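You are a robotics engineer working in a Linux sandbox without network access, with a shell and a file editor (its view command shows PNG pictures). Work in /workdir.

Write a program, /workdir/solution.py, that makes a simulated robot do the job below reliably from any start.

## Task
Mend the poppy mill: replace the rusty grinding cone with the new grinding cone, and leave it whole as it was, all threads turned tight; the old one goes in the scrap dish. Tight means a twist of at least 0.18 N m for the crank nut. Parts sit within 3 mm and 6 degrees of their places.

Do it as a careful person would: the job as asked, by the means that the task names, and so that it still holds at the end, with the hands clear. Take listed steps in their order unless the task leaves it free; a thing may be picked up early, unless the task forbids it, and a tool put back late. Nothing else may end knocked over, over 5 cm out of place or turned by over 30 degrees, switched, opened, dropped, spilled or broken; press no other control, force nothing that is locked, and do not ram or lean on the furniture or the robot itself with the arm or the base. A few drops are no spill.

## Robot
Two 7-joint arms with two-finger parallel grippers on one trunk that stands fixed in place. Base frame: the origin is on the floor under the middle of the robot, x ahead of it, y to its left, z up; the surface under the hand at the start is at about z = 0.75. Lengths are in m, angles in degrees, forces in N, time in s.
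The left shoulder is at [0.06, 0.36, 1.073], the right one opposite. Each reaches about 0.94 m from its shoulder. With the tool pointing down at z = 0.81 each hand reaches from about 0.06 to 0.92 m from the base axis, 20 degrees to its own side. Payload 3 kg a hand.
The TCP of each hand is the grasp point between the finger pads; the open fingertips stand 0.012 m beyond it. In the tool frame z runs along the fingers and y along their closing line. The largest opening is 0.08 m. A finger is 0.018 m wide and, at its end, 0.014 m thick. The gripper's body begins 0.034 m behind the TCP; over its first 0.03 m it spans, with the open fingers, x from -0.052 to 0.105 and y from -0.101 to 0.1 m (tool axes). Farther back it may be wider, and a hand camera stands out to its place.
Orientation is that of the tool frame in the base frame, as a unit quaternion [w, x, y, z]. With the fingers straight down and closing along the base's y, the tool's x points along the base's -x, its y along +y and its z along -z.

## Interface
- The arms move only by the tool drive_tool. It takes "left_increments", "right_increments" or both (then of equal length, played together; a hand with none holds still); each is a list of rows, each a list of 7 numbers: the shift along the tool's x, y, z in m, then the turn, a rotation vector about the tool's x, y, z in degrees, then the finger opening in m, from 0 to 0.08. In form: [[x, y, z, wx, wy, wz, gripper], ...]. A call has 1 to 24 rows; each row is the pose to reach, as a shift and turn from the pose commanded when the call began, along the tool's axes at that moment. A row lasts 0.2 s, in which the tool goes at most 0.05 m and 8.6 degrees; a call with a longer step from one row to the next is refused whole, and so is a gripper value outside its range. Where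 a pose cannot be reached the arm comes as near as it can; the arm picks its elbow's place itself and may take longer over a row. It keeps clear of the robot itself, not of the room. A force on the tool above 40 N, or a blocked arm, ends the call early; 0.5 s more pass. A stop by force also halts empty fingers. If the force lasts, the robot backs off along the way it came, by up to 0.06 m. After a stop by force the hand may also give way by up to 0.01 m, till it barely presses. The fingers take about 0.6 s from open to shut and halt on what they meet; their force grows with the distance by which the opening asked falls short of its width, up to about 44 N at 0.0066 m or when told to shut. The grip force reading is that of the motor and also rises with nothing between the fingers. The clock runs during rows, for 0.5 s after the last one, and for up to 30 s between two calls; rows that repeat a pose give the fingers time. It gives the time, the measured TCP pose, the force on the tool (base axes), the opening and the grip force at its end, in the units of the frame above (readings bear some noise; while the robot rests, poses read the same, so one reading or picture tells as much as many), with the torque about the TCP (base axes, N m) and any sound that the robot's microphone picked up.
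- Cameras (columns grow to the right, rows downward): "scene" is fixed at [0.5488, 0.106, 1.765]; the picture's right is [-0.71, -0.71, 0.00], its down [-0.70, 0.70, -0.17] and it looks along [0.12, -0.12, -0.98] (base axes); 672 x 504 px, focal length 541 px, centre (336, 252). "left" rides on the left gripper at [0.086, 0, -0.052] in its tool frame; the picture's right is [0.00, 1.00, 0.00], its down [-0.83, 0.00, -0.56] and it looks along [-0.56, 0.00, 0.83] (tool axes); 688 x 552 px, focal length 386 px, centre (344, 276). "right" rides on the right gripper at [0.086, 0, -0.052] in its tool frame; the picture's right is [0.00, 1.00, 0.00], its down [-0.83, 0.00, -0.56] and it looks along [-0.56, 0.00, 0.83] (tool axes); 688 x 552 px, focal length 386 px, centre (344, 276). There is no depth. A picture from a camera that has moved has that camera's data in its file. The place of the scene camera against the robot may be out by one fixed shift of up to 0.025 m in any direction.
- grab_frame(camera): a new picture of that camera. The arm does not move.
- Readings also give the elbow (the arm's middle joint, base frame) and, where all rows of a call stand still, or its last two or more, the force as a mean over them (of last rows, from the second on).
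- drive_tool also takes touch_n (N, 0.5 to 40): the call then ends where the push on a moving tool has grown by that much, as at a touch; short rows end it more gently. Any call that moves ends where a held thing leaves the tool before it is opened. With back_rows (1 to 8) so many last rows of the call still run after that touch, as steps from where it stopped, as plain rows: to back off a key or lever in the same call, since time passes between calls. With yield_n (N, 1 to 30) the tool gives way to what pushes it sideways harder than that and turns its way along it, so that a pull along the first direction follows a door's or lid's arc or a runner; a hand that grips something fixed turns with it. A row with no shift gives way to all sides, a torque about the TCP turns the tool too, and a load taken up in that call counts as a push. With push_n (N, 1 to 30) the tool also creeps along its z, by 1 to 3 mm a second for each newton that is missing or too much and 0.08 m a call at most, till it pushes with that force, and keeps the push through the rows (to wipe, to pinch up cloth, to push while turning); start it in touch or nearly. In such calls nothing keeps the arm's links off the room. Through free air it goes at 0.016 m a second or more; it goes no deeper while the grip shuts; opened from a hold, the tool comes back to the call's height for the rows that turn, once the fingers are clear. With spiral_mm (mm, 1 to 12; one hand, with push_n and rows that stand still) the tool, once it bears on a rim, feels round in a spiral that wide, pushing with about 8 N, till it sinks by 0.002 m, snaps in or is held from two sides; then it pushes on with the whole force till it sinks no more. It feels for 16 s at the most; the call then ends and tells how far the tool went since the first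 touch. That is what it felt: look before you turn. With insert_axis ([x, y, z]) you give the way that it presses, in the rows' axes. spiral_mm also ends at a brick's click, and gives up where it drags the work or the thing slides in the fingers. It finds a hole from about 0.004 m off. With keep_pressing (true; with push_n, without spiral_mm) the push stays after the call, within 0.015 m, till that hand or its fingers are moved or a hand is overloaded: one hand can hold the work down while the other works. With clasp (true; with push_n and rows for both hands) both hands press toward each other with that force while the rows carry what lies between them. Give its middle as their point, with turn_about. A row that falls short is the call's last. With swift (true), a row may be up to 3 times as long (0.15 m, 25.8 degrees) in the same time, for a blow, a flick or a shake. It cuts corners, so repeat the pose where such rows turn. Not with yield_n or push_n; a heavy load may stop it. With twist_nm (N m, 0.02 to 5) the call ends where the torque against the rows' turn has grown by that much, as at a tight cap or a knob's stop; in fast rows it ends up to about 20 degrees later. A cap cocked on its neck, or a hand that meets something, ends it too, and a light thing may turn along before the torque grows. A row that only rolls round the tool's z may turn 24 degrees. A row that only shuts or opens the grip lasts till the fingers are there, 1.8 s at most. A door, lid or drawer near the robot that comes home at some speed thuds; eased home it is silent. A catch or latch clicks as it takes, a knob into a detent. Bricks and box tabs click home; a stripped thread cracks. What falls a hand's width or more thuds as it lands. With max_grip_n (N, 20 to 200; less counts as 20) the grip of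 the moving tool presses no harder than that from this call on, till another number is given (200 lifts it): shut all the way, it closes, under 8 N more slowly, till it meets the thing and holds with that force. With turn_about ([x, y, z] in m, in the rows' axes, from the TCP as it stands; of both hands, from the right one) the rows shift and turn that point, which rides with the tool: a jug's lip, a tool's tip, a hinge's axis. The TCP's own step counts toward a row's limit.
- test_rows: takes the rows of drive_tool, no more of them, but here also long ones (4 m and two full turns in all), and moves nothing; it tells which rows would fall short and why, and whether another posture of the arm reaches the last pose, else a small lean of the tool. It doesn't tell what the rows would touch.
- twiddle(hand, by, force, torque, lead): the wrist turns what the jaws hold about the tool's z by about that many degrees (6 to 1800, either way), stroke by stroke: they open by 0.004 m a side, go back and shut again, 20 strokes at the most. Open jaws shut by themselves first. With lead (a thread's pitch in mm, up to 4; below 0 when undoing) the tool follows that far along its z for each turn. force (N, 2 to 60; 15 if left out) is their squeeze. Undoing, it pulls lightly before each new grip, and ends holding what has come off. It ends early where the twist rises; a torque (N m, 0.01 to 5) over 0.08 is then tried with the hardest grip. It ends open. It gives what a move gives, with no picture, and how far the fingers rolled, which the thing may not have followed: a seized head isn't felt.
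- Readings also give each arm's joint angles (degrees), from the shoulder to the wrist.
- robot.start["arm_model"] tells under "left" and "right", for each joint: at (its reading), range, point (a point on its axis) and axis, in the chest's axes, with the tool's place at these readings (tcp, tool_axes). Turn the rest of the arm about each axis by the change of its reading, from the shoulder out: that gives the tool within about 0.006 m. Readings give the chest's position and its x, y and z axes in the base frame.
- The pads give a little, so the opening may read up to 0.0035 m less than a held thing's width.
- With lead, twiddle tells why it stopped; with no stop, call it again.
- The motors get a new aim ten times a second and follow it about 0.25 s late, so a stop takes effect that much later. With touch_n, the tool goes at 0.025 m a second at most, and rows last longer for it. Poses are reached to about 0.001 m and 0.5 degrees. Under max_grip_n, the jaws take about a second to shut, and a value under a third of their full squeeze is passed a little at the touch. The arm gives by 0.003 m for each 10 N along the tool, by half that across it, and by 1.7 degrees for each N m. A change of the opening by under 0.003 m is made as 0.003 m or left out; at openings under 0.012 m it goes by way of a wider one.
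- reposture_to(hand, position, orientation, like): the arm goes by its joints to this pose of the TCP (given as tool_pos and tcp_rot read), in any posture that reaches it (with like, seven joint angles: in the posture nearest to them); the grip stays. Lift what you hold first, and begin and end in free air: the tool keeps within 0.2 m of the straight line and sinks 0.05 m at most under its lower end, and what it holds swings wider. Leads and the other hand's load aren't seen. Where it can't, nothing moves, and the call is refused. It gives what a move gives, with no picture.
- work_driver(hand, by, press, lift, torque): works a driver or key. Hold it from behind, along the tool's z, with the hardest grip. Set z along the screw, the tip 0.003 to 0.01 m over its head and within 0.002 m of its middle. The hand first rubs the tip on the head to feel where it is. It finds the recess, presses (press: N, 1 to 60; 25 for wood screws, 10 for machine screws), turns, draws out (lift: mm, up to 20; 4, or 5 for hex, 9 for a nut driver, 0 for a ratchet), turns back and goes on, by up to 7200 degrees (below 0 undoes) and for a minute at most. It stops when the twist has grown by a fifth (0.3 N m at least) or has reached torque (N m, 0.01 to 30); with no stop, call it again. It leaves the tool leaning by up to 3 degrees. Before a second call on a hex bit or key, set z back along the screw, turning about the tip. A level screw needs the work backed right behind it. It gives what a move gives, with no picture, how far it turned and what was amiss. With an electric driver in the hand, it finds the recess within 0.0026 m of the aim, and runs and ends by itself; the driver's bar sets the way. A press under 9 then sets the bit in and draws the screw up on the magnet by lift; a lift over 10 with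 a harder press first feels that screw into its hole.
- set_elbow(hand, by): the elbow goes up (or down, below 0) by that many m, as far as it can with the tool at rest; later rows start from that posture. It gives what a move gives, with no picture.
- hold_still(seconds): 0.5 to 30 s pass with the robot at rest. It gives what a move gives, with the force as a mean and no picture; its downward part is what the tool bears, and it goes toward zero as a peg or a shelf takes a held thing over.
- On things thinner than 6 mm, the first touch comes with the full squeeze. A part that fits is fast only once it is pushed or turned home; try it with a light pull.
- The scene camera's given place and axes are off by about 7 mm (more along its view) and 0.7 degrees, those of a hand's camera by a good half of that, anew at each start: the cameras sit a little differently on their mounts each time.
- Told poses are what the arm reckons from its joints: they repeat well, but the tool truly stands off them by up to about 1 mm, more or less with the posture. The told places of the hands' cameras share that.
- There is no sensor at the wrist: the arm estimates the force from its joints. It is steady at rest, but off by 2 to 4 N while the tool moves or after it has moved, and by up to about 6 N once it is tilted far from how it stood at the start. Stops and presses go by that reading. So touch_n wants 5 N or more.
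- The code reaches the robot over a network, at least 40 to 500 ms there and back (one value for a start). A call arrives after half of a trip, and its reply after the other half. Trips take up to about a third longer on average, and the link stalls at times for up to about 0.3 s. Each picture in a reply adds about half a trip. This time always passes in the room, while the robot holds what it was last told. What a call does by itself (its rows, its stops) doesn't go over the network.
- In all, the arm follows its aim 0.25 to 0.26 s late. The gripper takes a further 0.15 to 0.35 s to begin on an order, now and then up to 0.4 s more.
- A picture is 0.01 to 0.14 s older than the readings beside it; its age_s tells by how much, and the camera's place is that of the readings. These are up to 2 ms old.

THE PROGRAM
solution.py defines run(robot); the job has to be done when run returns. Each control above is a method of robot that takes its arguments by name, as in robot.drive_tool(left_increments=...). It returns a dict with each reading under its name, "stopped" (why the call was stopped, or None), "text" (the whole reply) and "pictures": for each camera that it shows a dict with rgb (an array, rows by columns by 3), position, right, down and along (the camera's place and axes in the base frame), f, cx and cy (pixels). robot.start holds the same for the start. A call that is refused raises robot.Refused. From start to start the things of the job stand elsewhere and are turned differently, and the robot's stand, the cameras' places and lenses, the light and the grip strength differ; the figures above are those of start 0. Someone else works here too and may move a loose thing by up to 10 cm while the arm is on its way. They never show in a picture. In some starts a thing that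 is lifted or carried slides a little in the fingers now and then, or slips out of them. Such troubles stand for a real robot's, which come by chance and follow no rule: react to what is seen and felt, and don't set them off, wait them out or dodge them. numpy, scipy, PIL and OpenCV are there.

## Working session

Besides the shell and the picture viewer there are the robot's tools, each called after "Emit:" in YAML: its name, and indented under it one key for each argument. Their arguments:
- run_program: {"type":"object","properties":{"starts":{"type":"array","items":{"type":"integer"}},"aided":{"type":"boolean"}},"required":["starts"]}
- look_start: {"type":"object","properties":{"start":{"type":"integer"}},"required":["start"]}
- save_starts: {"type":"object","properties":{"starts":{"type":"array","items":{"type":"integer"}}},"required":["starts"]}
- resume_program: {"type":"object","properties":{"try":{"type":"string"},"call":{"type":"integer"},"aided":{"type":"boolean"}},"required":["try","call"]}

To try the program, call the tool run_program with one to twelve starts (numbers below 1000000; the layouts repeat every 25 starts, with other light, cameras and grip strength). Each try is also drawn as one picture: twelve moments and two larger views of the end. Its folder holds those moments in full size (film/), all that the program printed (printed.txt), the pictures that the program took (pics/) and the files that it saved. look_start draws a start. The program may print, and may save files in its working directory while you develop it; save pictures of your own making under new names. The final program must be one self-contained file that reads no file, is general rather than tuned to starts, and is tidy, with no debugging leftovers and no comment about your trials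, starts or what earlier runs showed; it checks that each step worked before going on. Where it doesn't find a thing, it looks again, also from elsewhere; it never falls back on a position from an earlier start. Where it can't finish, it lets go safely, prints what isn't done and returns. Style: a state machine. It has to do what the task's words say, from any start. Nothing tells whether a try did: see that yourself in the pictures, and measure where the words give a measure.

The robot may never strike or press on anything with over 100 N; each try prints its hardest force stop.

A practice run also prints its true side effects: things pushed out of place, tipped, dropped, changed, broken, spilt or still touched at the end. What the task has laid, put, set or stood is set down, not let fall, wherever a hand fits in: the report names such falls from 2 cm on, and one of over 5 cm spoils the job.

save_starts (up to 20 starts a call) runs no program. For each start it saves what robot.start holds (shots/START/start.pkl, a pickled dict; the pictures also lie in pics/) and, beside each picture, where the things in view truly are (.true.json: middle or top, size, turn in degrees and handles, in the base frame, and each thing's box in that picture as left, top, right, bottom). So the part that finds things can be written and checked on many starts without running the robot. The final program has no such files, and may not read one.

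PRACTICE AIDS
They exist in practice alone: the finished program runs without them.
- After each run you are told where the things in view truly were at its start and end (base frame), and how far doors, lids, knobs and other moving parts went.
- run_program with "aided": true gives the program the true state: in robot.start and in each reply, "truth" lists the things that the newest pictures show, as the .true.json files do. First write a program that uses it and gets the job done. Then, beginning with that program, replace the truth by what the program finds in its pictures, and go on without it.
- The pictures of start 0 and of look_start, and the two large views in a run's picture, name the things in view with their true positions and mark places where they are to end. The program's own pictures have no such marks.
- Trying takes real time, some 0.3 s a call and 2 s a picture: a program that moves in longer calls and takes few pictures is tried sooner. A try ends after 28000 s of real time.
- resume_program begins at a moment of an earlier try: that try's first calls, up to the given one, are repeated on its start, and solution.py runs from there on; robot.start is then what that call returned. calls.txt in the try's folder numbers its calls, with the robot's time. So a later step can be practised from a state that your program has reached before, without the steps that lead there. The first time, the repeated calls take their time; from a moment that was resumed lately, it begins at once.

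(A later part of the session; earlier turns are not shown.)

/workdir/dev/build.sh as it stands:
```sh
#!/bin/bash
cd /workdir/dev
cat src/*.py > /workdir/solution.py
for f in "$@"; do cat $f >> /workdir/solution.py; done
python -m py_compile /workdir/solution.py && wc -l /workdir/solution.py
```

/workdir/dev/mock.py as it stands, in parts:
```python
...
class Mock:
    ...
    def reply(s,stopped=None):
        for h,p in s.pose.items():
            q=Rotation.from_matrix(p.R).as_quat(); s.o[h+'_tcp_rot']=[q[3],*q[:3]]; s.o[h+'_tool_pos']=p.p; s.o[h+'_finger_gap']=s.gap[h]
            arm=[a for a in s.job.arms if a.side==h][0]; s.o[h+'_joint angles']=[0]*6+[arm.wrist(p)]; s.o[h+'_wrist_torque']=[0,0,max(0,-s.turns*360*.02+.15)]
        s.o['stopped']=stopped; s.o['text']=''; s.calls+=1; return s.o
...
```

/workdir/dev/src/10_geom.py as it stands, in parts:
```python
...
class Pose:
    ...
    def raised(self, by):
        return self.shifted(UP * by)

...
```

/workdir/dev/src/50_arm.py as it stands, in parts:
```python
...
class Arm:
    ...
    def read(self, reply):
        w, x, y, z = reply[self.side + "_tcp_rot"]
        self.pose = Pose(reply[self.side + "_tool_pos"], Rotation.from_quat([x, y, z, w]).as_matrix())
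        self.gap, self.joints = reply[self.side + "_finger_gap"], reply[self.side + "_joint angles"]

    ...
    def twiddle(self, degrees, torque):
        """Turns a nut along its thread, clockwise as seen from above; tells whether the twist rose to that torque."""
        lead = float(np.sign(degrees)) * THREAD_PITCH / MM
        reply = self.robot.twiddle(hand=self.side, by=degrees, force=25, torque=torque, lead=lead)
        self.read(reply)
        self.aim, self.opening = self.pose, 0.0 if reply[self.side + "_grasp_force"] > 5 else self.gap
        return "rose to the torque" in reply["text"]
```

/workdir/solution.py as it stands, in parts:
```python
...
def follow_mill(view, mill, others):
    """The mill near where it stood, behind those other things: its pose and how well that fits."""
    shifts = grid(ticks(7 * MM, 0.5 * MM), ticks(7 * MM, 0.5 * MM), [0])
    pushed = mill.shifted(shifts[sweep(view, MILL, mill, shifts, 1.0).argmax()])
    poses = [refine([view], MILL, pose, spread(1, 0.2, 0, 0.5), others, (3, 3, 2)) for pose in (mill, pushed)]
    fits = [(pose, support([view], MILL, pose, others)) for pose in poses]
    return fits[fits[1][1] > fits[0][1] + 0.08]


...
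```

Emit:
run_program:
  starts: [0,1,2,3,4,5,8,9,11,13,14,18]
  aided: true

```text
start 0: the program ran to its end; ended at 338 s after 94 calls; force stops 0; side effects: pm cone is still touched; picture: runs/016_start0/film.png
truly, at the start (base frame, m): grinding cone middle [0.633, -0.185, 0.784], turned 134.0 degrees; bearing bridge middle [0.765, 0.02, 0.871], turned -90.0 degrees; mill crank middle [0.765, -0.022, 0.897], turned -90.0 degrees; crank nut middle [0.765, 0.02, 0.898], turned -90.0 degrees; rusty grinding cone middle [0.765, 0.02, 0.844], turned -90.0 degrees; dish top [0.71, 0.225, 0.766], turned -90.0 degrees; scrap dish middle [0.71, 0.225, 0.771], turned -90.0 degrees; poppy mill middle [0.765, 0.02, 0.832], turned -90.0 degrees
truly, at the end (base frame, m): grinding cone middle [0.765, 0.02, 0.932], turned 147.0 degrees; bearing bridge middle [0.535, -0.02, 0.754], turned -45.0 degrees; mill crank middle [0.575, 0.179, 0.771], turned -91.0 degrees; crank nut middle [0.577, 0.039, 0.758], turned -9.0 degrees; rusty grinding cone middle [0.709, 0.227, 0.788], turned -90.0 degrees; dish top [0.71, 0.225, 0.766], turned -90.0 degrees; poppy mill middle [0.765, 0.02, 0.832], turned -90.0 degrees; mill work board middle [0.795, 0.02, 0.756], turned -90.0 degrees; scrap dish middle [0.71, 0.225, 0.771], turned -90.0 degrees; mill leaflet middle [1.085, 0.02, 0.883], turned -90.0 degrees
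CRASH .08]
           ~~~~^^^^^^^^^^^^^^^^^^^^^^^^^^^^^^^^
TypeError: list indices must be integers or slices, not numpy.bool

calls 94 clock 338

start 1: the program ran to its end; ended at 358 s after 112 calls; force stops 0; side effects: pm cone is still touched; picture: runs/016_start1/film.png
truly, at the start (base frame, m): grinding cone middle [0.695, -0.246, 0.784], turned -116.0 degrees; bearing bridge middle [0.765, -0.08, 0.871], turned -90.0 degrees; mill crank middle [0.765, -0.122, 0.897], turned -90.0 degrees; crank nut middle [0.765, -0.08, 0.898], turned -90.0 degrees; rusty grinding cone middle [0.765, -0.08, 0.844], turned -90.0 degrees; dish top [0.71, 0.125, 0.766], turned -90.0 degrees; scrap dish middle [0.71, 0.125, 0.771], turned -90.0 degrees; poppy mill middle [0.765, -0.08, 0.832], turned -90.0 degrees; mill work board middle [0.795, -0.08, 0.756], turned -90.0 degrees
truly, at the end (base frame, m): grinding cone middle [0.766, -0.079, 0.931], turned -129.0 degrees; bearing bridge middle [0.536, -0.04, 0.754], turned -135.0 degrees; mill crank middle [0.555, -0.201, 0.771], turned -135.0 degrees; crank nut middle [0.576, -0.099, 0.758], turned -176.0 degrees; rusty grinding cone middle [0.702, 0.117, 0.788], turned -94.0 degrees; dish top [0.71, 0.125, 0.766], turned -90.0 degrees; poppy mill middle [0.765, -0.08, 0.832], turned -90.0 degrees; mill work board middle [0.795, -0.08, 0.756], turned -90.0 degrees; scrap dish middle [0.71, 0.125, 0.771], turned -90.0 degrees; mill leaflet middle [1.077, -0.066, 0.883], turned -91.0 degrees
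The new grinding cone slipped out of the fingers.
CRASH .08]
           ~~~~^^^^^^^^^^^^^^^^^^^^^^^^^^^^^^^^
TypeError: list indices must be integers or slices, not numpy.bool

calls 112 clock 358

start 2: the program ran to its end; ended at 357 s after 114 calls; force stops 0; side effects: pm cone is still touched; picture: runs/016_start2/film.png
truly, at the start (base frame, m): grinding cone middle [0.696, -0.208, 0.784], turned 126.0 degrees; bearing bridge middle [0.765, 0.02, 0.871], turned -90.0 degrees; mill crank middle [0.765, -0.021, 0.897], turned -90.0 degrees; crank nut middle [0.765, 0.02, 0.898], turned -90.0 degrees; rusty grinding cone middle [0.765, 0.02, 0.844], turned -90.0 degrees; dish top [0.71, 0.225, 0.766], turned -90.0 degrees; scrap dish middle [0.71, 0.225, 0.771], turned -90.0 degrees; poppy mill middle [0.765, 0.02, 0.832], turned -90.0 degrees
truly, at the end (base frame, m): grinding cone middle [0.767, 0.022, 0.931], turned 127.0 degrees; bearing bridge middle [0.535, -0.019, 0.754], turned -45.0 degrees; mill crank middle [0.574, 0.16, 0.771], turned -91.0 degrees; crank nut middle [0.577, 0.039, 0.758], turned -9.0 degrees; rusty grinding cone middle [0.708, 0.227, 0.788], turned -90.0 degrees; dish top [0.71, 0.225, 0.766], turned -90.0 degrees; poppy mill middle [0.765, 0.02, 0.832], turned -90.0 degrees; mill work board middle [0.795, 0.02, 0.756], turned -90.0 degrees; scrap dish middle [0.71, 0.225, 0.771], turned -90.0 degrees; mill leaflet middle [1.085, 0.02, 0.883], turned -90.0 degrees
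CRASH .08]
           ~~~~^^^^^^^^^^^^^^^^^^^^^^^^^^^^^^^^
TypeError: list indices must be integers or slices, not numpy.bool

calls 114 clock 357

start 3: the program ran to its end; ended at 348 s after 108 calls; force stops 0; side effects: pm cone is still touched; picture: runs/016_start3/film.png
truly, at the start (base frame, m): grinding cone middle [0.638, -0.216, 0.784], turned 93.0 degrees; bearing bridge middle [0.765, -0.08, 0.871], turned -90.0 degrees; mill crank middle [0.765, -0.121, 0.897], turned -90.0 degrees; crank nut middle [0.765, -0.08, 0.898], turned -90.0 degrees; rusty grinding cone middle [0.765, -0.08, 0.844], turned -90.0 degrees; dish top [0.71, 0.125, 0.766], turned -90.0 degrees; scrap dish middle [0.71, 0.125, 0.771], turned -90.0 degrees; poppy mill middle [0.765, -0.08, 0.832], turned -90.0 degrees
truly, at the end (base frame, m): grinding cone middle [0.764, -0.081, 0.932], turned 109.0 degrees; bearing bridge middle [0.514, -0.141, 0.754], turned 136.0 degrees; mill crank middle [0.574, 0.019, 0.771], turned -90.0 degrees; crank nut middle [0.576, -0.102, 0.758], turned 95.0 degrees; rusty grinding cone middle [0.698, 0.115, 0.788], turned -81.0 degrees; dish top [0.71, 0.125, 0.766], turned -90.0 degrees; poppy mill middle [0.765, -0.08, 0.832], turned -90.0 degrees; mill work board middle [0.795, -0.08, 0.756], turned -90.0 degrees; scrap dish middle [0.71, 0.125, 0.771], turned -90.0 degrees; mill leaflet middle [1.073, -0.069, 0.883], turned -90.0 degrees
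The new grinding cone slipped out of the fingers.
CRASH .08]
           ~~~~^^^^^^^^^^^^^^^^^^^^^^^^^^^^^^^^
TypeError: list indices must be integers or slices, not numpy.bool

calls 108 clock 347

start 4: the program ran to its end; ended at 328 s after 98 calls; force stops 0; side effects: pm cone is still touched; picture: runs/016_start4/film.png
truly, at the start (base frame, m): grinding cone middle [0.705, -0.199, 0.784], turned 165.0 degrees; bearing bridge middle [0.765, -0.08, 0.871], turned -90.0 degrees; mill crank middle [0.765, -0.122, 0.897], turned -90.0 degrees; crank nut middle [0.765, -0.08, 0.898], turned -90.0 degrees; rusty grinding cone middle [0.765, -0.08, 0.844], turned -90.0 degrees; dish top [0.71, 0.125, 0.766], turned -90.0 degrees; poppy mill middle [0.765, -0.08, 0.832], turned -90.0 degrees; scrap dish middle [0.71, 0.125, 0.771], turned -90.0 degrees
truly, at the end (base frame, m): grinding cone middle [0.764, -0.08, 0.931], turned -177.0 degrees; bearing bridge middle [0.534, -0.16, 0.754], turned -45.0 degrees; mill crank middle [0.574, 0.019, 0.771], turned -90.0 degrees; crank nut middle [0.574, -0.099, 0.758], turned -176.0 degrees; rusty grinding cone middle [0.698, 0.116, 0.788], turned -90.0 degrees; dish top [0.71, 0.125, 0.766], turned -90.0 degrees; poppy mill middle [0.765, -0.08, 0.832], turned -90.0 degrees; mill work board middle [0.795, -0.08, 0.756], turned -90.0 degrees; scrap dish middle [0.71, 0.125, 0.771], turned -90.0 degrees; mill leaflet middle [1.085, -0.08, 0.883], turned -90.0 degrees
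CRASH .08]
           ~~~~^^^^^^^^^^^^^^^^^^^^^^^^^^^^^^^^
TypeError: list indices must be integers or slices, not numpy.bool

calls 98 clock 328

start 5: the program ran to its end; ended at 348 s after 99 calls; force stops 0; side effects: pm cone is still touched; picture: runs/016_start5/film.png
truly, at the start (base frame, m): grinding cone middle [0.645, -0.118, 0.784], turned 54.0 degrees; bearing bridge middle [0.765, -0.08, 0.871], turned -90.0 degrees; mill crank middle [0.765, -0.122, 0.897], turned -90.0 degrees; crank nut middle [0.765, -0.08, 0.898], turned -90.0 degrees; rusty grinding cone middle [0.765, -0.08, 0.844], turned -90.0 degrees; dish top [0.71, 0.125, 0.766], turned -90.0 degrees; scrap dish middle [0.71, 0.125, 0.771], turned -90.0 degrees; poppy mill middle [0.765, -0.08, 0.832], turned -90.0 degrees
truly, at the end (base frame, m): grinding cone middle [0.765, -0.081, 0.932], turned 54.0 degrees; bearing bridge middle [0.515, -0.22, 0.754], turned -45.0 degrees; mill crank middle [0.575, 0.0, 0.771], turned -90.0 degrees; crank nut middle [0.575, -0.18, 0.758], turned 177.0 degrees; rusty grinding cone middle [0.697, 0.115, 0.788], turned -90.0 degrees; dish top [0.71, 0.125, 0.766], turned -90.0 degrees; poppy mill middle [0.765, -0.08, 0.832], turned -90.0 degrees; mill work board middle [0.795, -0.08, 0.756], turned -90.0 degrees; scrap dish middle [0.71, 0.125, 0.771], turned -90.0 degrees; mill leaflet middle [1.085, -0.08, 0.883], turned -90.0 degrees
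CRASH .08]
           ~~~~^^^^^^^^^^^^^^^^^^^^^^^^^^^^^^^^
TypeError: list indices must be integers or slices, not numpy.bool

calls 99 clock 348

start 8: the program ran to its end; ended at 387 s after 113 calls; force stops 0; side effects: pm cone is still touched; picture: runs/016_start8/film.png
truly, at the start (base frame, m): grinding cone middle [0.785, -0.051, 0.784], turned -112.0 degrees; bearing bridge middle [0.815, 0.12, 0.871], turned -90.0 degrees; mill crank middle [0.815, 0.079, 0.897], turned -90.0 degrees; crank nut middle [0.815, 0.12, 0.898], turned -90.0 degrees; rusty grinding cone middle [0.815, 0.12, 0.844], turned -90.0 degrees; dish top [0.76, 0.325, 0.766], turned -90.0 degrees; scrap dish middle [0.76, 0.325, 0.771], turned -90.0 degrees
truly, at the end (base frame, m): grinding cone middle [0.815, 0.119, 0.929], turned -112.0 degrees; bearing bridge middle [0.586, 0.08, 0.754], turned -45.0 degrees; crank nut middle [0.627, 0.14, 0.758], turned 1.0 degrees; rusty grinding cone middle [0.761, 0.324, 0.788], turned -98.0 degrees; dish top [0.76, 0.325, 0.766], turned -90.0 degrees; poppy mill middle [0.815, 0.12, 0.832], turned -90.0 degrees; mill work board middle [0.845, 0.12, 0.756], turned -90.0 degrees; scrap dish middle [0.76, 0.325, 0.771], turned -90.0 degrees; mill leaflet middle [1.129, 0.107, 0.883], turned -89.0 degrees
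CRASH .08]
           ~~~~^^^^^^^^^^^^^^^^^^^^^^^^^^^^^^^^
TypeError: list indices must be integers or slices, not numpy.bool

calls 113 clock 386

start 9: the program ran to its end; ended at 364 s after 119 calls; force stops 0; side effects: pm cone is still touched; picture: runs/016_start9/film.png
truly, at the start (base frame, m): grinding cone middle [0.727, -0.151, 0.784], turned 21.0 degrees; bearing bridge middle [0.765, 0.02, 0.871], turned -90.0 degrees; mill crank middle [0.765, -0.022, 0.897], turned -90.0 degrees; crank nut middle [0.765, 0.02, 0.898], turned -90.0 degrees; rusty grinding cone middle [0.765, 0.02, 0.844], turned -90.0 degrees; dish top [0.71, 0.225, 0.766], turned -90.0 degrees; scrap dish middle [0.71, 0.225, 0.771], turned -90.0 degrees; poppy mill middle [0.765, 0.02, 0.832], turned -90.0 degrees; mill work board middle [0.795, 0.02, 0.756], turned -90.0 degrees
truly, at the end (base frame, m): grinding cone middle [0.763, 0.018, 0.931], turned 38.0 degrees; bearing bridge middle [0.534, -0.02, 0.754], turned -45.0 degrees; crank nut middle [0.576, 0.04, 0.758], turned -10.0 degrees; rusty grinding cone middle [0.709, 0.226, 0.788], turned -90.0 degrees; dish top [0.71, 0.225, 0.766], turned -90.0 degrees; poppy mill middle [0.765, 0.02, 0.832], turned -90.0 degrees; mill work board middle [0.795, 0.02, 0.756], turned -90.0 degrees; scrap dish middle [0.71, 0.225, 0.771], turned -90.0 degrees; mill leaflet middle [1.085, 0.02, 0.883], turned -90.0 degrees
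CRASH .08]
           ~~~~^^^^^^^^^^^^^^^^^^^^^^^^^^^^^^^^
TypeError: list indices must be integers or slices, not numpy.bool

calls 119 clock 363

start 11: the program ran to its end; ended at 332 s after 97 calls; force stops 0; side effects: pm cone is still touched; picture: runs/016_start11/film.png
truly, at the start (base frame, m): grinding cone middle [0.651, -0.26, 0.784], turned -70.0 degrees; bearing bridge middle [0.765, -0.08, 0.871], turned -90.0 degrees; mill crank middle [0.765, -0.122, 0.897], turned -90.0 degrees; crank nut middle [0.765, -0.08, 0.898], turned -90.0 degrees; rusty grinding cone middle [0.765, -0.08, 0.844], turned -90.0 degrees; dish top [0.71, 0.125, 0.766], turned -90.0 degrees; scrap dish middle [0.71, 0.125, 0.771], turned -90.0 degrees; poppy mill middle [0.765, -0.08, 0.832], turned -90.0 degrees
truly, at the end (base frame, m): 
The crank nut slipped out of the fingers.
CRASH .08]
           ~~~~^^^^^^^^^^^^^^^^^^^^^^^^^^^^^^^^
TypeError: list indices must be integers or slices, not numpy.bool

calls 97 clock 332

start 13: the program ran to its end; ended at 310 s after 94 calls; force stops 0; side effects: pm cone is still touched; picture: runs/016_start13/film.png
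truly, at the start (base frame, m): grinding cone middle [0.663, -0.225, 0.784], turned 113.0 degrees; bearing bridge middle [0.765, -0.08, 0.871], turned -90.0 degrees; mill crank middle [0.765, -0.122, 0.897], turned -90.0 degrees; crank nut middle [0.765, -0.08, 0.898], turned -90.0 degrees; rusty grinding cone middle [0.765, -0.08, 0.844], turned -90.0 degrees; dish top [0.71, 0.125, 0.766], turned -90.0 degrees; scrap dish middle [0.71, 0.125, 0.771], turned -90.0 degrees
truly, at the end (base frame, m): grinding cone middle [0.765, -0.08, 0.931], turned 123.0 degrees; bearing bridge middle [0.536, -0.161, 0.754], turned 135.0 degrees; mill crank middle [0.575, 0.019, 0.771], turned -90.0 degrees; crank nut middle [0.576, -0.1, 0.758], turned -176.0 degrees; rusty grinding cone middle [0.696, 0.115, 0.788], turned -82.0 degrees; dish top [0.71, 0.125, 0.766], turned -90.0 degrees; poppy mill middle [0.765, -0.08, 0.832], turned -90.0 degrees; mill work board middle [0.795, -0.08, 0.756], turned -90.0 degrees; scrap dish middle [0.71, 0.125, 0.771], turned -90.0 degrees; mill leaflet middle [1.08, -0.094, 0.883], turned -89.0 degrees
CRASH .08]
           ~~~~^^^^^^^^^^^^^^^^^^^^^^^^^^^^^^^^
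TypeError: list indices must be integers or slices, not numpy.bool

calls 94 clock 310

start 14: the program ran to its end; ended at 353 s after 114 calls; force stops 0; side effects: pm cone is still touched; picture: runs/016_start14/film.png
truly, at the start (base frame, m): grinding cone middle [0.698, -0.209, 0.784], turned -14.0 degrees; bearing bridge middle [0.765, 0.02, 0.871], turned -90.0 degrees; mill crank middle [0.765, -0.022, 0.897], turned -90.0 degrees; crank nut middle [0.765, 0.02, 0.898], turned -90.0 degrees; rusty grinding cone middle [0.765, 0.02, 0.844], turned -90.0 degrees; dish top [0.71, 0.225, 0.766], turned -90.0 degrees; scrap dish middle [0.71, 0.225, 0.771], turned -90.0 degrees; poppy mill middle [0.765, 0.02, 0.832], turned -90.0 degrees
truly, at the end (base frame, m): grinding cone middle [0.764, 0.018, 0.931], turned -14.0 degrees; bearing bridge middle [0.535, -0.02, 0.754], turned -45.0 degrees; crank nut middle [0.576, 0.04, 0.758], turned -9.0 degrees; rusty grinding cone middle [0.709, 0.226, 0.788], turned -90.0 degrees; dish top [0.71, 0.225, 0.766], turned -90.0 degrees; poppy mill middle [0.765, 0.02, 0.832], turned -90.0 degrees; mill work board middle [0.795, 0.02, 0.756], turned -90.0 degrees; scrap dish middle [0.71, 0.225, 0.771], turned -90.0 degrees; mill leaflet middle [1.079, 0.034, 0.883], turned -90.0 degrees
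CRASH .08]
           ~~~~^^^^^^^^^^^^^^^^^^^^^^^^^^^^^^^^
TypeError: list indices must be integers or slices, not numpy.bool

calls 114 clock 353

start 18: the program ran to its end; ended at 343 s after 102 calls; force stops 0; side effects: pm cone is still touched; picture: runs/016_start18/film.png
truly, at the start (base frame, m): grinding cone middle [0.615, -0.159, 0.779], turned -23.0 degrees; bearing bridge middle [0.765, 0.02, 0.871], turned -90.0 degrees; mill crank middle [0.765, -0.022, 0.897], turned -90.0 degrees; crank nut middle [0.765, 0.02, 0.898], turned -90.0 degrees; rusty grinding cone middle [0.765, 0.02, 0.844], turned -90.0 degrees; dish top [0.71, 0.225, 0.766], turned -90.0 degrees; scrap dish middle [0.71, 0.225, 0.771], turned -90.0 degrees
truly, at the end (base frame, m): grinding cone middle [0.765, 0.019, 0.933], turned -3.0 degrees; bearing bridge middle [0.535, -0.021, 0.754], turned -45.0 degrees; mill crank middle [0.535, 0.119, 0.771], turned 0.0 degrees; crank nut middle [0.578, 0.037, 0.758], turned -9.0 degrees; poppy mill middle [0.765, 0.02, 0.832], turned -90.0 degrees; mill work board middle [0.795, 0.02, 0.756], turned -90.0 degrees; scrap dish middle [0.71, 0.225, 0.771], turned -90.0 degrees; mill leaflet middle [1.082, -0.004, 0.883], turned -91.0 degrees
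The new grinding cone isn't where it was expected.
CRASH .08]
           ~~~~^^^^^^^^^^^^^^^^^^^^^^^^^^^^^^^^
TypeError: list indices must be integers or slices, not numpy.bool

calls 102 clock 343
```

```bash
cd /workdir/dev; sed -i 's/    return fits\[fits\[1\]\[1\] > fits\[0\]\[1\] + 0.08\]/    return fits[1] if fits[1][1] > fits[0][1] + 0.08 else fits[0]/' src/40_find.py; grep -n "0.08" src/40_find.py; cat mock.py
```

```text
68:    return fits[1] if fits[1][1] > fits[0][1] + 0.08 else fits[0]
78:    pose = hunt(view, BOARD, [mill.turned(yaw) for yaw in ticks(3, 1)], 0.08, 1, 1.5)[0][1]
import prod; from prod import *
class Refused(Exception): pass
class Mock:
    Refused=Refused
    def __init__(s,n):
        s.start=pickle.load(open(f'../shots/{n}/start.pkl','rb')); s.T=shot_truth(n); s.o=dict(s.start); s.clock=0; s.calls=0
        s.pose={h:tool_of(s.start,h) for h in('left','right')}; s.gap={'left':.08,'right':.08}; s.turns=0; s.job=None; s.pics=0; s.notes=[]
    def reply(s,stopped=None):
        for h,p in s.pose.items():
            q=Rotation.from_matrix(p.R).as_quat(); s.o[h+'_tcp_rot']=[q[3],*q[:3]]; s.o[h+'_tool_pos']=p.p; s.o[h+'_finger_gap']=s.gap[h]
            arm=[a for a in s.job.arms if a.side==h][0]; s.o[h+'_joint angles']=[0]*6+[arm.wrist(p)]; s.o[h+'_wrist_torque']=[0,0,max(0,-s.turns*360*.02+.15)]
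        s.o['stopped']=stopped; s.o['text']=''; s.calls+=1; return s.o
    def grab_frame(s,camera):
        s.pics+=1; s.clock+=.3; pic=dict(s.start['pictures'][camera])
        if camera!='scene':
            c=s.pose[camera]@tool_of(s.start,camera).inverse()@told_camera(pic); pic.update(position=c.p,right=c.R[:,0],down=c.R[:,1],along=c.R[:,2])
        return dict(pictures={camera:pic})
    def drive_tool(s,**kw):
        h='left' if 'left_increments' in kw else 'right'; rows=np.array(kw[h+'_increments']); arm=[a for a in s.job.arms if a.side==h][0]; b=s.job.bench
        assert len(rows)<=24,len(rows); prev=np.zeros(7); p0=s.pose[h]; stop=None
        for r in rows:
            a=np.linalg.norm(turn_of(turn(prev[3:6]).T@turn(r[3:6]))); roll=np.abs(r[[0,1,3,4]]).max()<1e-9
            assert np.linalg.norm(r[:3]-prev[:3])<=.05 and a<=(24 if roll else 8.6),(r,prev,a)
            s.pose[h]=p=p0.nudged(r); s.clock+=.2 if 'touch_n' not in kw else max(.2,np.linalg.norm(r[:3]-prev[:3])/.025)
            j=backed(p,HAND_LENGTH).p-arm.shoulder; al=j@p.axis; st=np.hypot(np.linalg.norm(j-al*p.axis)-WRIST_OFFSET,al)
            if st>.7135 or not -209<arm.wrist(p)<119: s.notes.append(f'REACH {h} {p.p*1e3} {st:.4f} {arm.wrist(p):.0f}')
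            part=s.job.part or b.nut; s.gap[h]=r[6] if r[6]>0 else part.width
            if r[6]==0 and part is b.nut and s.job.threaded:
                s.turns+=-(r[5]-prev[5])/360
                if 'touch_n' in kw and r[2]<-.002 and s.turns<6.5: stop="row's line"; break
                if 'twist_nm' in kw and s.turns<0.02: s.turns=0; stop='torque'; break
            elif part is b.nut and not s.job.threaded: s.turns=6.4
            prev=r
        s.clock+=.8; return s.reply(stop)
def go(n,verbose=False,shift=None):
    r=Mock(n); T=r.T; mill=Pose((*T['crank nut']['centre'][:2],.762),about_z(-90)) if 'crank nut' in T else Pose((*T['poppy mill']['centre'][:2],.762),about_z(-90))
    cone=Pose(vec(*T['grinding cone']['centre'])-UP*.022) if 'grinding cone' in T else Pose(mill.p+vec(-.1,-.15,0)); dish=mill.shifted(vec(-.055,.205,0))
    if shift is not None: cone=cone.shifted(shift[0]); dish=dish.shifted(shift[1])
    prod.calibrate_eye=lambda v:(Pose((.086,0,-.052)),1); prod.find_mill=prod.fit_mill=lambda *a:(mill,1); prod.measure_mill=lambda v,e,m:(e,mill); prod.calibrate_scene=lambda v,*a:v.camera
    prod.find_board=lambda *a:mill.shifted(vec(.03,0,0)); prod.find_dish=prod.fit_dish=lambda *a:(dish,1); prod.hunt=lambda *a:[(1,cone)]; prod.judge=lambda *a:1
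    prod.recognise=lambda b,p,v,g,*a:(1,g); prod.recognise_on_spindle=lambda b,p,v:(1,p.pose); prod.measure_hold=lambda v,p,h:(1,h); prod.refine=lambda v,s,p,*a:p
    r.job=job=Job(r); log=[]
    for name in('pick','park','scrap','fit','unscrew','screw','lower'):
        def w(name=name,f=getattr(job,name)):
            def g(*a):
                t=time.time(); x=f(*a); log.append(f"{name}:{job.part.name[:7]}:{job.arm.side[0]}@{np.round(job.arm.aim.p*1e3).astype(int)}y{(job.arm.aim@FLIP).yaw:.0f}l{lean_of(job.arm.aim):.0f}({time.time()-t:.1f})"); return x
            return g
        if name!='scrap' and name!='park': setattr(job,name,w())
    t=time.time(); job.run(); print(n,mill.p[:2],cone.p[:2],f'calls {r.calls} pics {r.pics} clock {r.clock:.0f} cpu {time.time()-t:.0f}',len(log),r.notes[:2])
    if verbose: print(*log,sep='\n')
if __name__=='__main__':
    for n in map(int,sys.argv[1:]): go(n,len(sys.argv)<4)
```

```bash
cd /workdir/runs; for s in 1 3 11 18; do echo == $s; grep -nE -B6 -A22 "MISHAP" 016_start$s/log.txt | cut -c1-260; done | head -150
```

```text
== 1
113-[92 328] STATE lift new grinding cone
114-[93 329]    r 3r [ -0.3  -0.2 -20. ] [-0.  0. -0.] g0  -> [ 696.3 -246.3  820.4] f[-1.3  0.8 -1.8] tz0.08 gap17.4 gf44.9 q [5, 37, 5, 106, -6, 37, -16]  
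115-[94 329]   measure_hold new grinding cone q0.92 was [ 0.9 -0.2 38.8] now [ 2.   0.1 38.3] t0.4 [ 695.4 -247.8  782.1] y-0.0 t0.6 ERR [ 0.1 -0.8  0.1] true [ 695. -247.  804.] y-117.0 t0 (0.2s)
116-[94 329] STATE fit new grinding cone
117-[95 331]    r 4r [  -2.1   -1.6 -130. ] [-0.  0. -0.] g0  -> [ 696.6 -246.6  950.6] f[-0.7  0.7 -0.4] tz-0.01 gap0.0 gf31.9 q [4, 24, 7, 104, -4, 51, -18] row 4: the held thing left the tool ['heard: thud']
118-[95 331] STATE after_slip new grinding cone
119:[95 331] MISHAP The new grinding cone slipped out of the fingers.
120-[96 332]    r 1r [ -0.4  -0.3 -30.8] [ 0.  0. -0.] g0  -> [ 696.1 -246.8  981.1] f[ 0.4 -1.   0.3] tz-0.04 gap0.0 gf32.1 q [4, 22, 7, 103, -4, 55, -18]  
121-[96 332] STATE search new grinding cone
122-[96 332] STATE search_at new grinding cone [ 0.7 -0.2  0.9]
123-[97 334]    r 4r [22.2 -6.6 79.8] [ -0.7   0.6 -19.8] g50  -> [ 681.5 -263.7  901.6] f[-1.6  0.1  0.6] tz0.16 gap49.9 gf0.1 q [0, 26, 9, 109, -6, 45, -37]  
124-[99 337]    r 11r [-17.4  20.7   0. ] [ 0.  0. 80.] g50  -> [ 676.6 -237.1  901.6] f[-1.4  0.2  0.7] tz0.1 gap49.9 gf0.1 q [14, 26, -3, 109, 2, 45, 40]  
125-[100 337]   spot new grinding cone askew=False q0.85 [ 703.7 -233.4  761.5] y-0.1 t0.2 | q0.71 [ 690.1 -230.5  780.8] y-13.8 t104.7 | q0.69 [ 682.2 -229.8  781.5] y-12.6 t91.9 ERR [ 0.7  0.5 -0.5] true [ 703. -234.  784.] y-139.0 t0 (4.2s)
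126-[100 337] STATE pick new grinding cone
127-[101 344]    r 10r [-21.2  15.9  46. ] [ -0.3  -0.6 -75. ] g50  -> [ 703.9 -233.5  856.2] f[-0.6  0.5  1.9] tz0.13 gap49.9 gf0.0 q [2, 35, 10, 103, -8, 43, -29]  
128-[102 346]    r 2r [ 0.1  0.  10. ] [ 0.  0. -0.] g38  -> [ 703.2 -233.7  845.5] f[-0.7  0.5  1.1] tz0.1 gap38.0 gf0.0 q [3, 36, 9, 103, -8, 42, -29]  
129-[103 346]   recognise new grinding cone q0.90 [ 703.8 -234.3  762.5] y-0.2 t0.6 ERR [ 0.8 -0.5  0.5] true [ 703. -234.  784.] y-139.0 t0 col[50.1 48.8 41.8] (0.1s)
130-[104 347]    r 1r [ 0.9 -0.9  8.9] [-0.4  0.   0. ] g38  -> [ 703.  -234.9  836.9] f[-0.9  2.3  0.7] tz0.22 gap38.0 gf0.1 q [2, 36, 9, 103, -8, 41, -29]  
131-[105 350]    r 9r [-0.  0. 35.] [0. 0. 0.] g38 {'touch_n': 10} -> [ 703.8 -235.   801.6] f[-1.   1.2  0.5] tz0.11 gap38.0 gf0.1 q [3, 40, 9, 102, -8, 38, -29]  
132-[106 351]    r 1r [0. 0. 0.] [0. 0. 0.] g0  -> [ 703.8 -234.9  801.7] f[-0.6  1.   0.5] tz0.12 gap17.4 gf45.0 q [3, 40, 9, 102, -9, 38, -29]  
133-[106 351] STATE lift new grinding cone
134-[107 353]    r 3r [ -0.2   0.1 -20. ] [ 0. -0.  0.] g0  -> [ 703.5 -235.1  821.4] f[-0.6 -0.2  0. ] tz-0.08 gap17.4 gf45.5 q [2, 38, 9, 103, -8, 39, -29]  
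135-[108 353]   measure_hold new grinding cone q0.93 was [ 0.   0.3 39.2] now [ 0.5  0.3 39.3] t0.6 [ 703.6 -235.1  782.9] y-0.2 t0.6 ERR [-0.4 -0.3  0.9] true [ 704. -235.  804.] y-139.0 t0 (0.3s)
136-[108 353] STATE fit new grinding cone
137-[109 355]    r 4r [  -1.3    0.7 -135. ] [ 0. -0.  0.] g0  -> [ 703.4 -235.3  956.6] f[ 0.4  0.2 -1.7] tz0.09 gap17.4 gf45.0 q [1, 25, 11, 102, -5, 53, -31]  
138-[110 357]    r 5r [-153.6   65.7    1.9] [  0.6   0.2 -10.6] g0  -> [765.5 -79.7 957. ] f[-1.8 -1.2  0.2] tz0.21 gap17.4 gf45.5 q [13, 46, 13, 67, -10, 67, -29]  
139-[111 358]    r 2r [0.1 0.1 7.7] [-0.  0.  0.] g0  -> [765.7 -79.6 949. ] f[-1.9  0.7  0.6] tz0.1 gap17.4 gf45.1 q [13, 47, 13, 68, -10, 66, -29]  
140-[112 358]   measure_hold new grinding cone q0.91 was [ 0.5  0.3 39.3] now [ 0.6  0.3 39.4] t0.9 [766.1 -80.  909.7] y9.9 t0.3 ERR [ 0.1 -0.9  0.7] true [766. -79. 931.] y-129.0 t0 (0.3s)
141-[112 358] Traceback (most recent call last):
== 3
109-[89 318]    r 1r [ 0.4 -0.7  9.7] [0.2 0.1 0. ] g38  -> [ 637.2 -216.2  835.2] f[-1.   0.8  0.9] tz-0.21 gap38.2 gf0.0 q [7, 28, 7, 117, -7, 35, -11]  
110-[90 320]    r 9r [ 0.  0. 35.] [ 0. -0.  0.] g38 {'touch_n': 10} -> [ 637.4 -216.   800.9] f[-2.7  1.6  1.4] tz-0.16 gap38.2 gf0.0 q [7, 33, 7, 116, -8, 31, -11]  
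111-[91 321]    r 1r [0. 0. 0.] [0. 0. 0.] g0  -> [ 637.4 -215.9  801. ] f[-2.5  1.7  1.1] tz-0.18 gap16.5 gf39.3 q [7, 33, 7, 116, -8, 31, -11]  
112-[91 321] STATE lift new grinding cone
113-[92 323]    r 3r [  0.   -0.1 -20. ] [ 0. -0. -0.] g0  -> [ 637.3 -216.7  820.3] f[-2.3 -0.7  0.3] tz-0.08 gap0.0 gf28.1 q [7, 30, 7, 117, -7, 33, -11] row 3: the held thing left the tool 
114-[92 323] STATE after_slip new grinding cone
115:[92 323] MISHAP The new grinding cone slipped out of the fingers.
116-[93 324]    r 5r [   1.3   -1.  -160.9] [ 0. -0.  0.] g0  -> [ 636.8 -217.1  980.9] f[ 0.3 -0.1 -0.4] tz-0.2 gap0.0 gf27.7 q [5, 14, 9, 115, -3, 52, -14]  
117-[93 324] STATE search new grinding cone
118-[93 324] STATE search_at new grinding cone [ 0.6 -0.2  0.8]
119-[94 326]    r 5r [19.6 -8.2 80.2] [ -0.3  -0.5 -23.8] g50  -> [ 624.3 -234.4  901.2] f[-2.6  1.  -0.4] tz-0.14 gap49.5 gf0.1 q [2, 19, 11, 121, -6, 41, -38]  
120-[96 329]    r 12r [-17.4  20.7  -0. ] [-0.  0. 80.] g50  -> [ 617.6 -207.8  900.9] f[-1.7 -0.9  0.9] tz-0.16 gap49.5 gf0.1 q [15, 18, 0, 121, 0, 40, 42]  
121-[97 329]   spot new grinding cone askew=False q0.88 [ 638.7 -223.3  760.4] y-0.0 t0.6 | q0.68 [ 624.6 -215.3  772.2] y-28.1 t89.9 | q0.67 [ 621.1 -223.1  772.1] y-15.4 t88.8 ERR [-1.1 -1.2 -1.6] true [ 640. -222.  784.] y101.0 t0 (3.5s)
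122-[97 329] STATE pick new grinding cone
123-[98 336]    r 9r [-25.3  -3.9  56.3] [  0.2  -0.5 -56.1] g38  -> [ 638.3 -222.7  844.5] f[-1.3  1.2  0.4] tz-0.12 gap37.5 gf0.0 q [5, 27, 8, 118, -7, 35, -12]  
124-[99 336]   recognise new grinding cone q0.91 [ 639.1 -222.6  761.5] y-0.1 t0.2 ERR [-1.  -0.5 -0.5] true [ 640. -222.  784.] y101.0 t0 col[75.5 60.3 39.8] (0.1s)
125-[100 337]    r 1r [-0.2  0.4  9.3] [-0.1  0.2 -0. ] g38  -> [ 638.3 -222.6  835.4] f[-0.1  1.1  1.8] tz-0.18 gap37.5 gf0.1 q [5, 28, 8, 118, -8, 34, -12]  
126-[101 340]    r 9r [ 0.  0. 35.] [-0.  0. -0.] g38 {'touch_n': 10} -> [ 638.3 -222.1  800.4] f[0.4 0.7 1. ] tz-0.2 gap37.5 gf0.2 q [6, 33, 7, 117, -8, 30, -11]  
127-[102 341]    r 1r [0. 0. 0.] [0. 0. 0.] g0  -> [ 638.6 -222.5  800.6] f[-0.6 -0.2  0.9] tz-0.24 gap16.5 gf38.4 q [6, 33, 7, 117, -8, 31, -11]  
128-[102 341] STATE lift new grinding cone
129-[103 342]    r 3r [ -0.   -0.1 -20. ] [-0.  0.  0.] g0  -> [ 638.8 -222.5  820.4] f[-0.9  0.1 -3.4] tz-0.25 gap16.5 gf39.1 q [6, 30, 8, 117, -8, 32, -11]  
130-[104 342]   measure_hold new grinding cone q0.94 was [-0.2  0.  39.1] now [-0.6 -0.  38.9] t0.5 [ 639.  -222.2  781. ] y-0.2 t0.5 ERR [-1.  0. -1.] true [ 640. -222.  804.] y99.0 t0 (0.2s)
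131-[104 342] STATE fit new grinding cone
132-[105 344]    r 4r [  -0.2   -0.5 -135. ] [-0.  0.  0.] g0  -> [ 637.9 -222.8  955.1] f[-2.5  1.3 -2.1] tz-0.21 gap16.5 gf38.5 q [4, 16, 10, 116, -4, 48, -14]  
133-[106 346]    r 5r [-178.5   59.9    0.1] [ -0.3  -0.4 -10. ] g0  -> [762.9 -81.  955.3] f[-1.1  0.4 -1.8] tz-0.04 gap16.5 gf39.2 q [14, 46, 12, 68, -9, 67, -14]  
134-[107 347]    r 2r [ 0.1 -0.   7.4] [-0.  0.  0.] g0  -> [763.  -81.5 948.3] f[-2.4  0.6  0.4] tz0.02 gap16.5 gf38.2 q [14, 46, 12, 69, -9, 66, -14]  
135-[108 347]   measure_hold new grinding cone q0.90 was [-0.6 -0.  38.9] now [-0.5 -0.1 38.9] t0.7 [763.3 -81.2 908.7] y9.6 t0.2 ERR [-0.7 -0.1 -1.3] true [764. -81. 932.] y109.0 t0 (0.2s)
136-[108 347] Traceback (most recent call last):
137-  File "solution.py", line 1645, in run
== 11
25-[18 209]    r 3r [ -0.    0.2 -11.4] [ 0. -0.  0.] g0 {'touch_n': 20} -> [764.8 -79.8 929.1] f[-0.4 -1.3 -0.2] tz0.13 gap25.4 gf37.8 q [0, 53, 35, 67, -30, 68, -196]  
26-[19 209]   measure_hold crank nut q0.82 was [ 0.1 -0.3 14. ] now [ 0.2 -0.3 13.8] t1.0 [763.9 -80.5 915.2] y-90.2 t0.2 ERR [-1.1 -0.5  1.2] true [765. -80. 922.] y28.0 t0 (0.2s)
27-[19 209] STATE park crank nut
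28-[20 214]    r 21r [-109.3 -108.8   -2. ] [  1.1  -1.8 164.8] g0  -> [612.1 -96.1 929.8] f[-1.2 -0.5  0.3] tz-0.02 gap25.4 gf37.2 q [12, 21, 14, 113, -6, 46, -37]  
29-[21 215]    r 5r [18.3 31.8 -0.2] [-0.3 -0.1 39.2] g0  -> [609.2 -96.3 929.3] f[-2.7 -0.6  0.3] tz-0.07 gap0.0 gf25.8 q [12, 21, 14, 114, -6, 46, -34] row 1: the held thing left the tool ['heard: thud']
30-[21 215] STATE after_slip crank nut
31:[21 215] MISHAP The crank nut slipped out of the fingers.
32-[22 217]    r 2r [ -0.6   0.1 -53.1] [-0. -0. -0.] g0  -> [609.3 -96.4 982.4] f[-1.9 -0.2 -0.4] tz-0.03 gap0.0 gf29.3 q [12, 16, 15, 112, -4, 53, -35]  
33-[22 217] STATE search crank nut
34-[22 217] STATE search_at crank nut [ 0.6 -0.1  0.9]
35-[23 218]    r 4r [22.  -1.3 91.8] [ 0.1  0.6 -2. ] g50  -> [ 601.1 -115.7  890.5] f[-1.6 -1.   1.3] tz0.08 gap49.8 gf0.1 q [11, 22, 13, 118, -8, 41, -36]  
36-[25 222]    r 12r [-17.4  20.7   0. ] [ 0.  0. 80.] g50  -> [588.5 -91.  890.1] f[-1.3 -0.8  0.3] tz0.0 gap49.8 gf0.0 q [26, 22, 1, 118, -1, 40, 42]  
37-[26 222]   spot crank nut askew=False q0.95 [602.7 -99.1 766.5] y-50.1 t179.5 | q0.85 [600.6 -98.6 748.5] y0.1 t1.5 | q0.74 [693.6 -37.9 818.9] y104.8 t89.9 ERR [-162.2  -19.1 -163.5] true [765. -80. 922.] y28.0 t0 (3.5s)
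38-[26 222] STATE pick crank
39-[27 226]    r 1r [  0.   0. -35.] [-0.  0. -0.] g50  -> [588.5 -91.1 925.1] f[-1.  -0.2 -0.3] tz0.0 gap49.8 gf0.0 q [26, 18, 2, 117, -1, 45, 42]  
40-[28 230]    r 15r [-167.3   54.5  -10. ] [  -0.    -0.  -104.2] g42  -> [764.4 -80.  935. ] f[-1.8 -1.1 -0.4] tz-0.05 gap41.8 gf0.0 q [11, 48, 16, 68, -13, 66, -62]  
41-[29 230]   recognise_on_spindle crank q0.84 [764.5 -80.1 877.4] y-90.0 t0.3 ERR [-0.5  0.6  1.6] true [ 765. -122.  897.] y-90.0 t0 col[96.8 94.1 86.5] (0.3s)
42-[30 231]    r 1r [-0.1  0.3  9. ] [ 0.2  0.3 -0.2] g42  -> [764.6 -80.1 925.8] f[-1.1 -0.9  0. ] tz-0.02 gap41.8 gf0.1 q [12, 48, 16, 68, -13, 65, -62]  
43-[31 234]    r 9r [-0. -0. 35.] [0. 0. 0.] g42 {'touch_n': 10} -> [764.5 -80.3 890.9] f[-1.7 -0.4  0.9] tz-0.02 gap41.8 gf0.1 q [12, 51, 15, 69, -14, 61, -62]  
44-[32 236]    r 1r [0. 0. 0.] [0. 0. 0.] g0  -> [764.5 -80.3 891.1] f[-1.9 -0.3  0.9] tz-0.06 gap21.4 gf37.2 q [12, 51, 15, 69, -14, 61, -62]  
45-[32 236] STATE lift crank
46-[33 238]    r 10r [  0.2  -0.1 -36.7] [0. 0. 0.] g0 {'touch_n': 20} -> [764.5 -79.9 927.8] f[-1.8 -1.4 -0.2] tz-0.12 gap21.4 gf38.1 q [12, 48, 16, 68, -13, 65, -62]  
47-[34 238]   measure_hold crank q0.91 was [-0.3  0.  13.7] now [-0.1 -0.  14.2] t0.3 [763.9 -79.2 913.2] y-90.0 t0.5 ERR [-1.2  1.6 37.6] true [ 765. -122.  897.] y-90.0 t0 (0.2s)
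48-[34 238] STATE park crank
49-[35 240]    r 1r [ 0.  -0.  -1.2] [0. 0. 0.] g0  -> [764.6 -79.9 928.9] f[-1.8 -1.2 -0.5] tz-0.04 gap21.4 gf38.5 q [12, 48, 16, 68, -13, 65, -62]  
50-[36 242]    r 6r [-89.  180.8  -0.9] [-0.  -0.3 45.5] g0  -> [583.6   8.9 929.4] f[-0.4 -0.4 -1.8] tz0.07 gap21.4 gf37.8 q [24, 25, 13, 106, -7, 49, -5]  
51-[37 244]    r 5r [  0.6   0.3 140. ] [ 0. -0. -0.] g0  -> [583.5   9.2 788.6] f[-1.9 -1.1 -0.9] tz0.03 gap21.4 gf38.0 q [26, 40, 10, 106, -11, 35, -2]  
52-[38 244]   measure_hold crank q0.89 was [-0.1 -0.  14.2] now [-0.2 -0.  14.2] t0.2 [583.4   9.6 774.1] y-135.1 t0.3 ERR [-210.9  102.4 -101.8] true [ 765. -122.  897.] y-90.0 t0 (0.2s)
53-[39 247]    r 7r [ 96.5 -28.5  -0.3] [ -0.3  -0.  -45. ] g0  -> [534.8 -78.8 788.9] f[-1.3 -0.1 -1.4] tz0.0 gap21.4 gf38.4 q [10, 31, 19, 125, -21, 27, -44]  
== 18
104-[83 306]   recognise rusty grinding cone q0.82 [705.2 232.1 772.2] y-90.2 t0.2 ERR [-3.9  4.   6.2] true [709. 228. 788.] y-90.0 t0 col[42.8 19.9 12.2] (0.1s)
105-[83 306] STATE pick new grinding cone
106-[84 308]    l 1r [ -0.6  -0.  -27.7] [ 0. -0. -0.] g34  -> [708.  229.6 889.1] f[-1.1 -1.1 -0.6] tz0.07 gap33.4 gf0.1 q [4, 32, 8, 103, -5, 45, -30]  
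107-[85 311]    l 11r [-201.  -349.9    4.3] [ 0.3  1.2 30. ] g34  -> [ 604.  -159.6  888.9] f[ 0.  -0.5  0.7] tz-0.05 gap33.4 gf0.2 q [32, 50, 17, 71, -15, 61, -24]  
108-[86 312]    l 3r [-0.  0. 55.] [-0.  0. -0.] g38  -> [ 604.2 -160.8  834.8] f[ 1.  -1.5  0. ] tz-0.02 gap37.4 gf0.1 q [33, 55, 16, 71, -16, 56, -24]  
109-[87 312]   recognise new grinding cone q0.49 [ 606.5 -162.   750.2] y0.0 t0.3 ERR [-8.6 -3.  -6.8] true [ 615. -159.  779.] y-24.0 t27 col[57.3 41.3 27.5] (0.1s)
110:[87 312] MISHAP The new grinding cone isn't where it was expected.
111-[87 312] STATE search new grinding cone
112-[87 312] STATE search_at new grinding cone [ 0.6 -0.2  0.8]
113-[88 315]    l 10r [  6.7 -19.9 -56. ] [ -0.    0.  -71.3] g50  -> [ 583.3 -159.7  891. ] f[ 0.6 -1.1 -0.5] tz-0.13 gap49.4 gf0.0 q [41, 45, 5, 78, -4, 57, 43]  
114-[90 318]    l 12r [-17.4  20.7   0. ] [ 0.  0. 80.] g50  -> [ 602.5 -139.5  890.1] f[-0.3 -1.1  0.7] tz-0.02 gap49.4 gf0.1 q [29, 47, 18, 78, -16, 58, -33]  
115-[91 318]   spot new grinding cone askew=False q0.67 [ 628.7 -145.   782. ] y-123.0 t104.3 | q0.64 [ 625.4 -143.9  778.6] y-110.2 t104.2 | q0.60 [ 598.9 -223.1  771. ] y77.4 t88.9 ERR [ 2.1 -3.9 -2.4] true [ 615. -159.  779.] y-24.0 t27 (3.7s)
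116-[91 318]   spot new grinding cone askew=True q0.87 [ 625.  -155.2  762.8] y-167.2 t27.9 | q0.81 [ 627.2 -163.8  759.1] y166.9 t30.7 | q0.81 [ 619.2 -165.1  752.7] y154.9 t18.5 ERR [-0.2  2.8  3.2] true [ 615. -159.  779.] y-24.0 t27 (9.6s)
117-[91 318] STATE pick new grinding cone
118-[92 332]    l 6r [-19.9 -17.5  55.7] [-27.5  -3.2  -8.5] g38  -> [ 586.9 -160.8  835.4] f[-1.8 -1.2  0.9] tz-0.08 gap37.4 gf0.1 q [48, 45, -2, 91, -40, 31, 5]  
119-[93 332]   recognise new grinding cone q0.92 [ 624.6 -159.1  759.9] y-167.8 t27.1 ERR [-0.4 -0.1  0.5] true [ 615. -159.  779.] y-24.0 t27 col[38.3 34.4 27.7] (0.1s)
120-[94 333]    l 1r [ 0.8  0.3 10.1] [ 1.  -1.7 -0.5] g38  -> [ 591.8 -160.2  826. ] f[-2.4 -2.1  0.1] tz0.13 gap37.4 gf0.0 q [47, 46, -2, 91, -40, 29, 5]  
121-[95 336]    l 9r [-0.  0. 35.] [-0. -0.  0.] g38 {'touch_n': 10} -> [ 607.8 -159.9  794.7] f[-2.2 -2.2  0.2] tz0.0 gap37.4 gf0.1 q [46, 52, -2, 86, -40, 28, 4]  
122-[96 337]    l 1r [0. 0. 0.] [0. 0. 0.] g0  -> [ 607.7 -160.   795.1] f[-2.8 -2.3  0.4] tz0.0 gap17.4 gf28.6 q [46, 52, -2, 86, -40, 28, 4]  
123-[96 337] STATE lift new grinding cone
124-[97 338]    l 3r [ -2.4   8.8 -17.8] [-0. -0.  0.] g0  -> [ 607.6 -160.4  814.5] f[-1.  -2.9 -1.5] tz0.12 gap17.4 gf29.4 q [46, 50, -2, 88, -39, 29, 3]  
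125-[98 338]   measure_hold new grinding cone q0.88 was [ 1.  -0.8 39. ] now [ 1.3 -0.2 39.1] t0.4 [ 624.9 -158.9  779.8] y-167.6 t26.9 ERR [-0.   0.1  0.5] true [ 615. -159.  799.] y-23.0 t27 (0.2s)
126-[98 338] STATE fit new grinding cone
127-[99 340]    l 4r [ -16.5   61.7 -124.6] [-0. -0.  0.] g0  -> [ 607.6 -159.8  954.6] f[-1.1 -1.1 -1.5] tz-0.08 gap17.4 gf28.8 q [44, 36, 3, 90, -34, 40, -5]  
128-[100 342]    l 6r [134.9 182.5  72.5] [ 24.5  10.9 -17.5] g0  -> [766.   18.3 955.2] f[ 0.  -0.3 -0.9] tz-0.06 gap17.4 gf28.8 q [21, 54, 10, 53, -8, 73, -28]  
129-[101 343]    l 2r [ 0.  -0.   5.1] [-0. -0.  0.] g0  -> [766.   18.1 950.1] f[ 0.5 -0.8 -1.3] tz0.03 gap17.4 gf29.0 q [21, 54, 10, 54, -8, 72, -28]  
130-[102 343]   measure_hold new grinding cone q0.89 was [ 1.3 -0.2 39.1] now [ 1.4 -0.3 39.1] t0.7 [765.   18.8 911.5] y-149.7 t0.2 ERR [ 0.  -0.1  0.5] true [765.  19. 933.] y-3.0 t0 (0.2s)
131-[102 343] Traceback (most recent call last):
132-  File "solution.py", line 1645, in run
```

```bash
cd /workdir/dev; python - <<'E'
s=open('mock.py').read()
a=s.index("            part=s.job.part or b.nut"); b=s.index("            prev=r\n")
s=s[:a]+"            part=s.job.part or b.nut; s.gap[h]=r[6] if r[6]>0 else part.width\n"+s[b:]
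s=s.replace("def go(n,","""    def twiddle(s,hand,by,force,torque,lead):
        d=max(min(by/360,2.5),-2.5); t=s.turns; s.turns=min(max(t-d,0),6.5); s.pose[hand]=s.pose[hand].raised((s.turns-t)*1.25e-3); s.clock+=60
        off=s.turns>=6.5 and by<0; s.gap[hand]=.0255 if off else .035; o=s.reply(); o[hand+'_grasp_force']=30 if off else 0
        o['text']='rose to the torque' if s.turns==0 else ''; return o
    def reposture_to(s,**k): return s.reply()
def go(n,""")
s=s.replace("prod.refine=lambda v,s,p,*a:p","prod.refine=lambda v,s,p,*a:p; prod.sweep=lambda v,s,p,sh,*a:-np.linalg.norm(sh,axis=1)")
open('mock.py','w').write(s)
E
python mock.py 1 2>&1 | tail -30
```

```text
The mill is mended and the rusty cone lies in the scrap dish.
1 [ 0.77 -0.08] [ 0.69 -0.25] calls 125 pics 37 clock 578 cpu 7 17 []
unscrew:crank n:r@[765 -80 912]y-58l0(0.0)
lower:crank n:r@[575 -80 805]y29l0(0.0)
pick:crank:r@[765 -80 890]y90l0(0.1)
lower:crank:r@[ 555 -199  805]y90l0(0.0)
pick:bearing:r@[765 -80 878]y90l0(0.1)
lower:bearing:r@[535 -20 802]y45l0(0.0)
pick:rusty g:r@[765 -80 869]y30l0(2.4)
lower:rusty g:r@[700 118 854]y30l0(0.0)
pick:new gri:r@[ 695 -246  801]y30l0(0.5)
fit:new gri:r@[765 -80 914]y40l0(0.3)
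pick:bearing:r@[535 -20 763]y45l0(0.2)
fit:bearing:r@[765 -80 925]y90l0(0.2)
pick:crank:r@[ 555 -199  764]y90l0(0.2)
fit:crank:r@[765 -80 935]y90l0(0.2)
pick:crank n:r@[575 -80 764]y60l0(0.8)
fit:crank n:r@[765 -80 957]y53l0(0.2)
screw:crank n:r@[765 -80 949]y53l0(0.0)
```

```bash
cd /workdir/dev; ./build.sh hook.py
```

```text
1650 /workdir/solution.py
```

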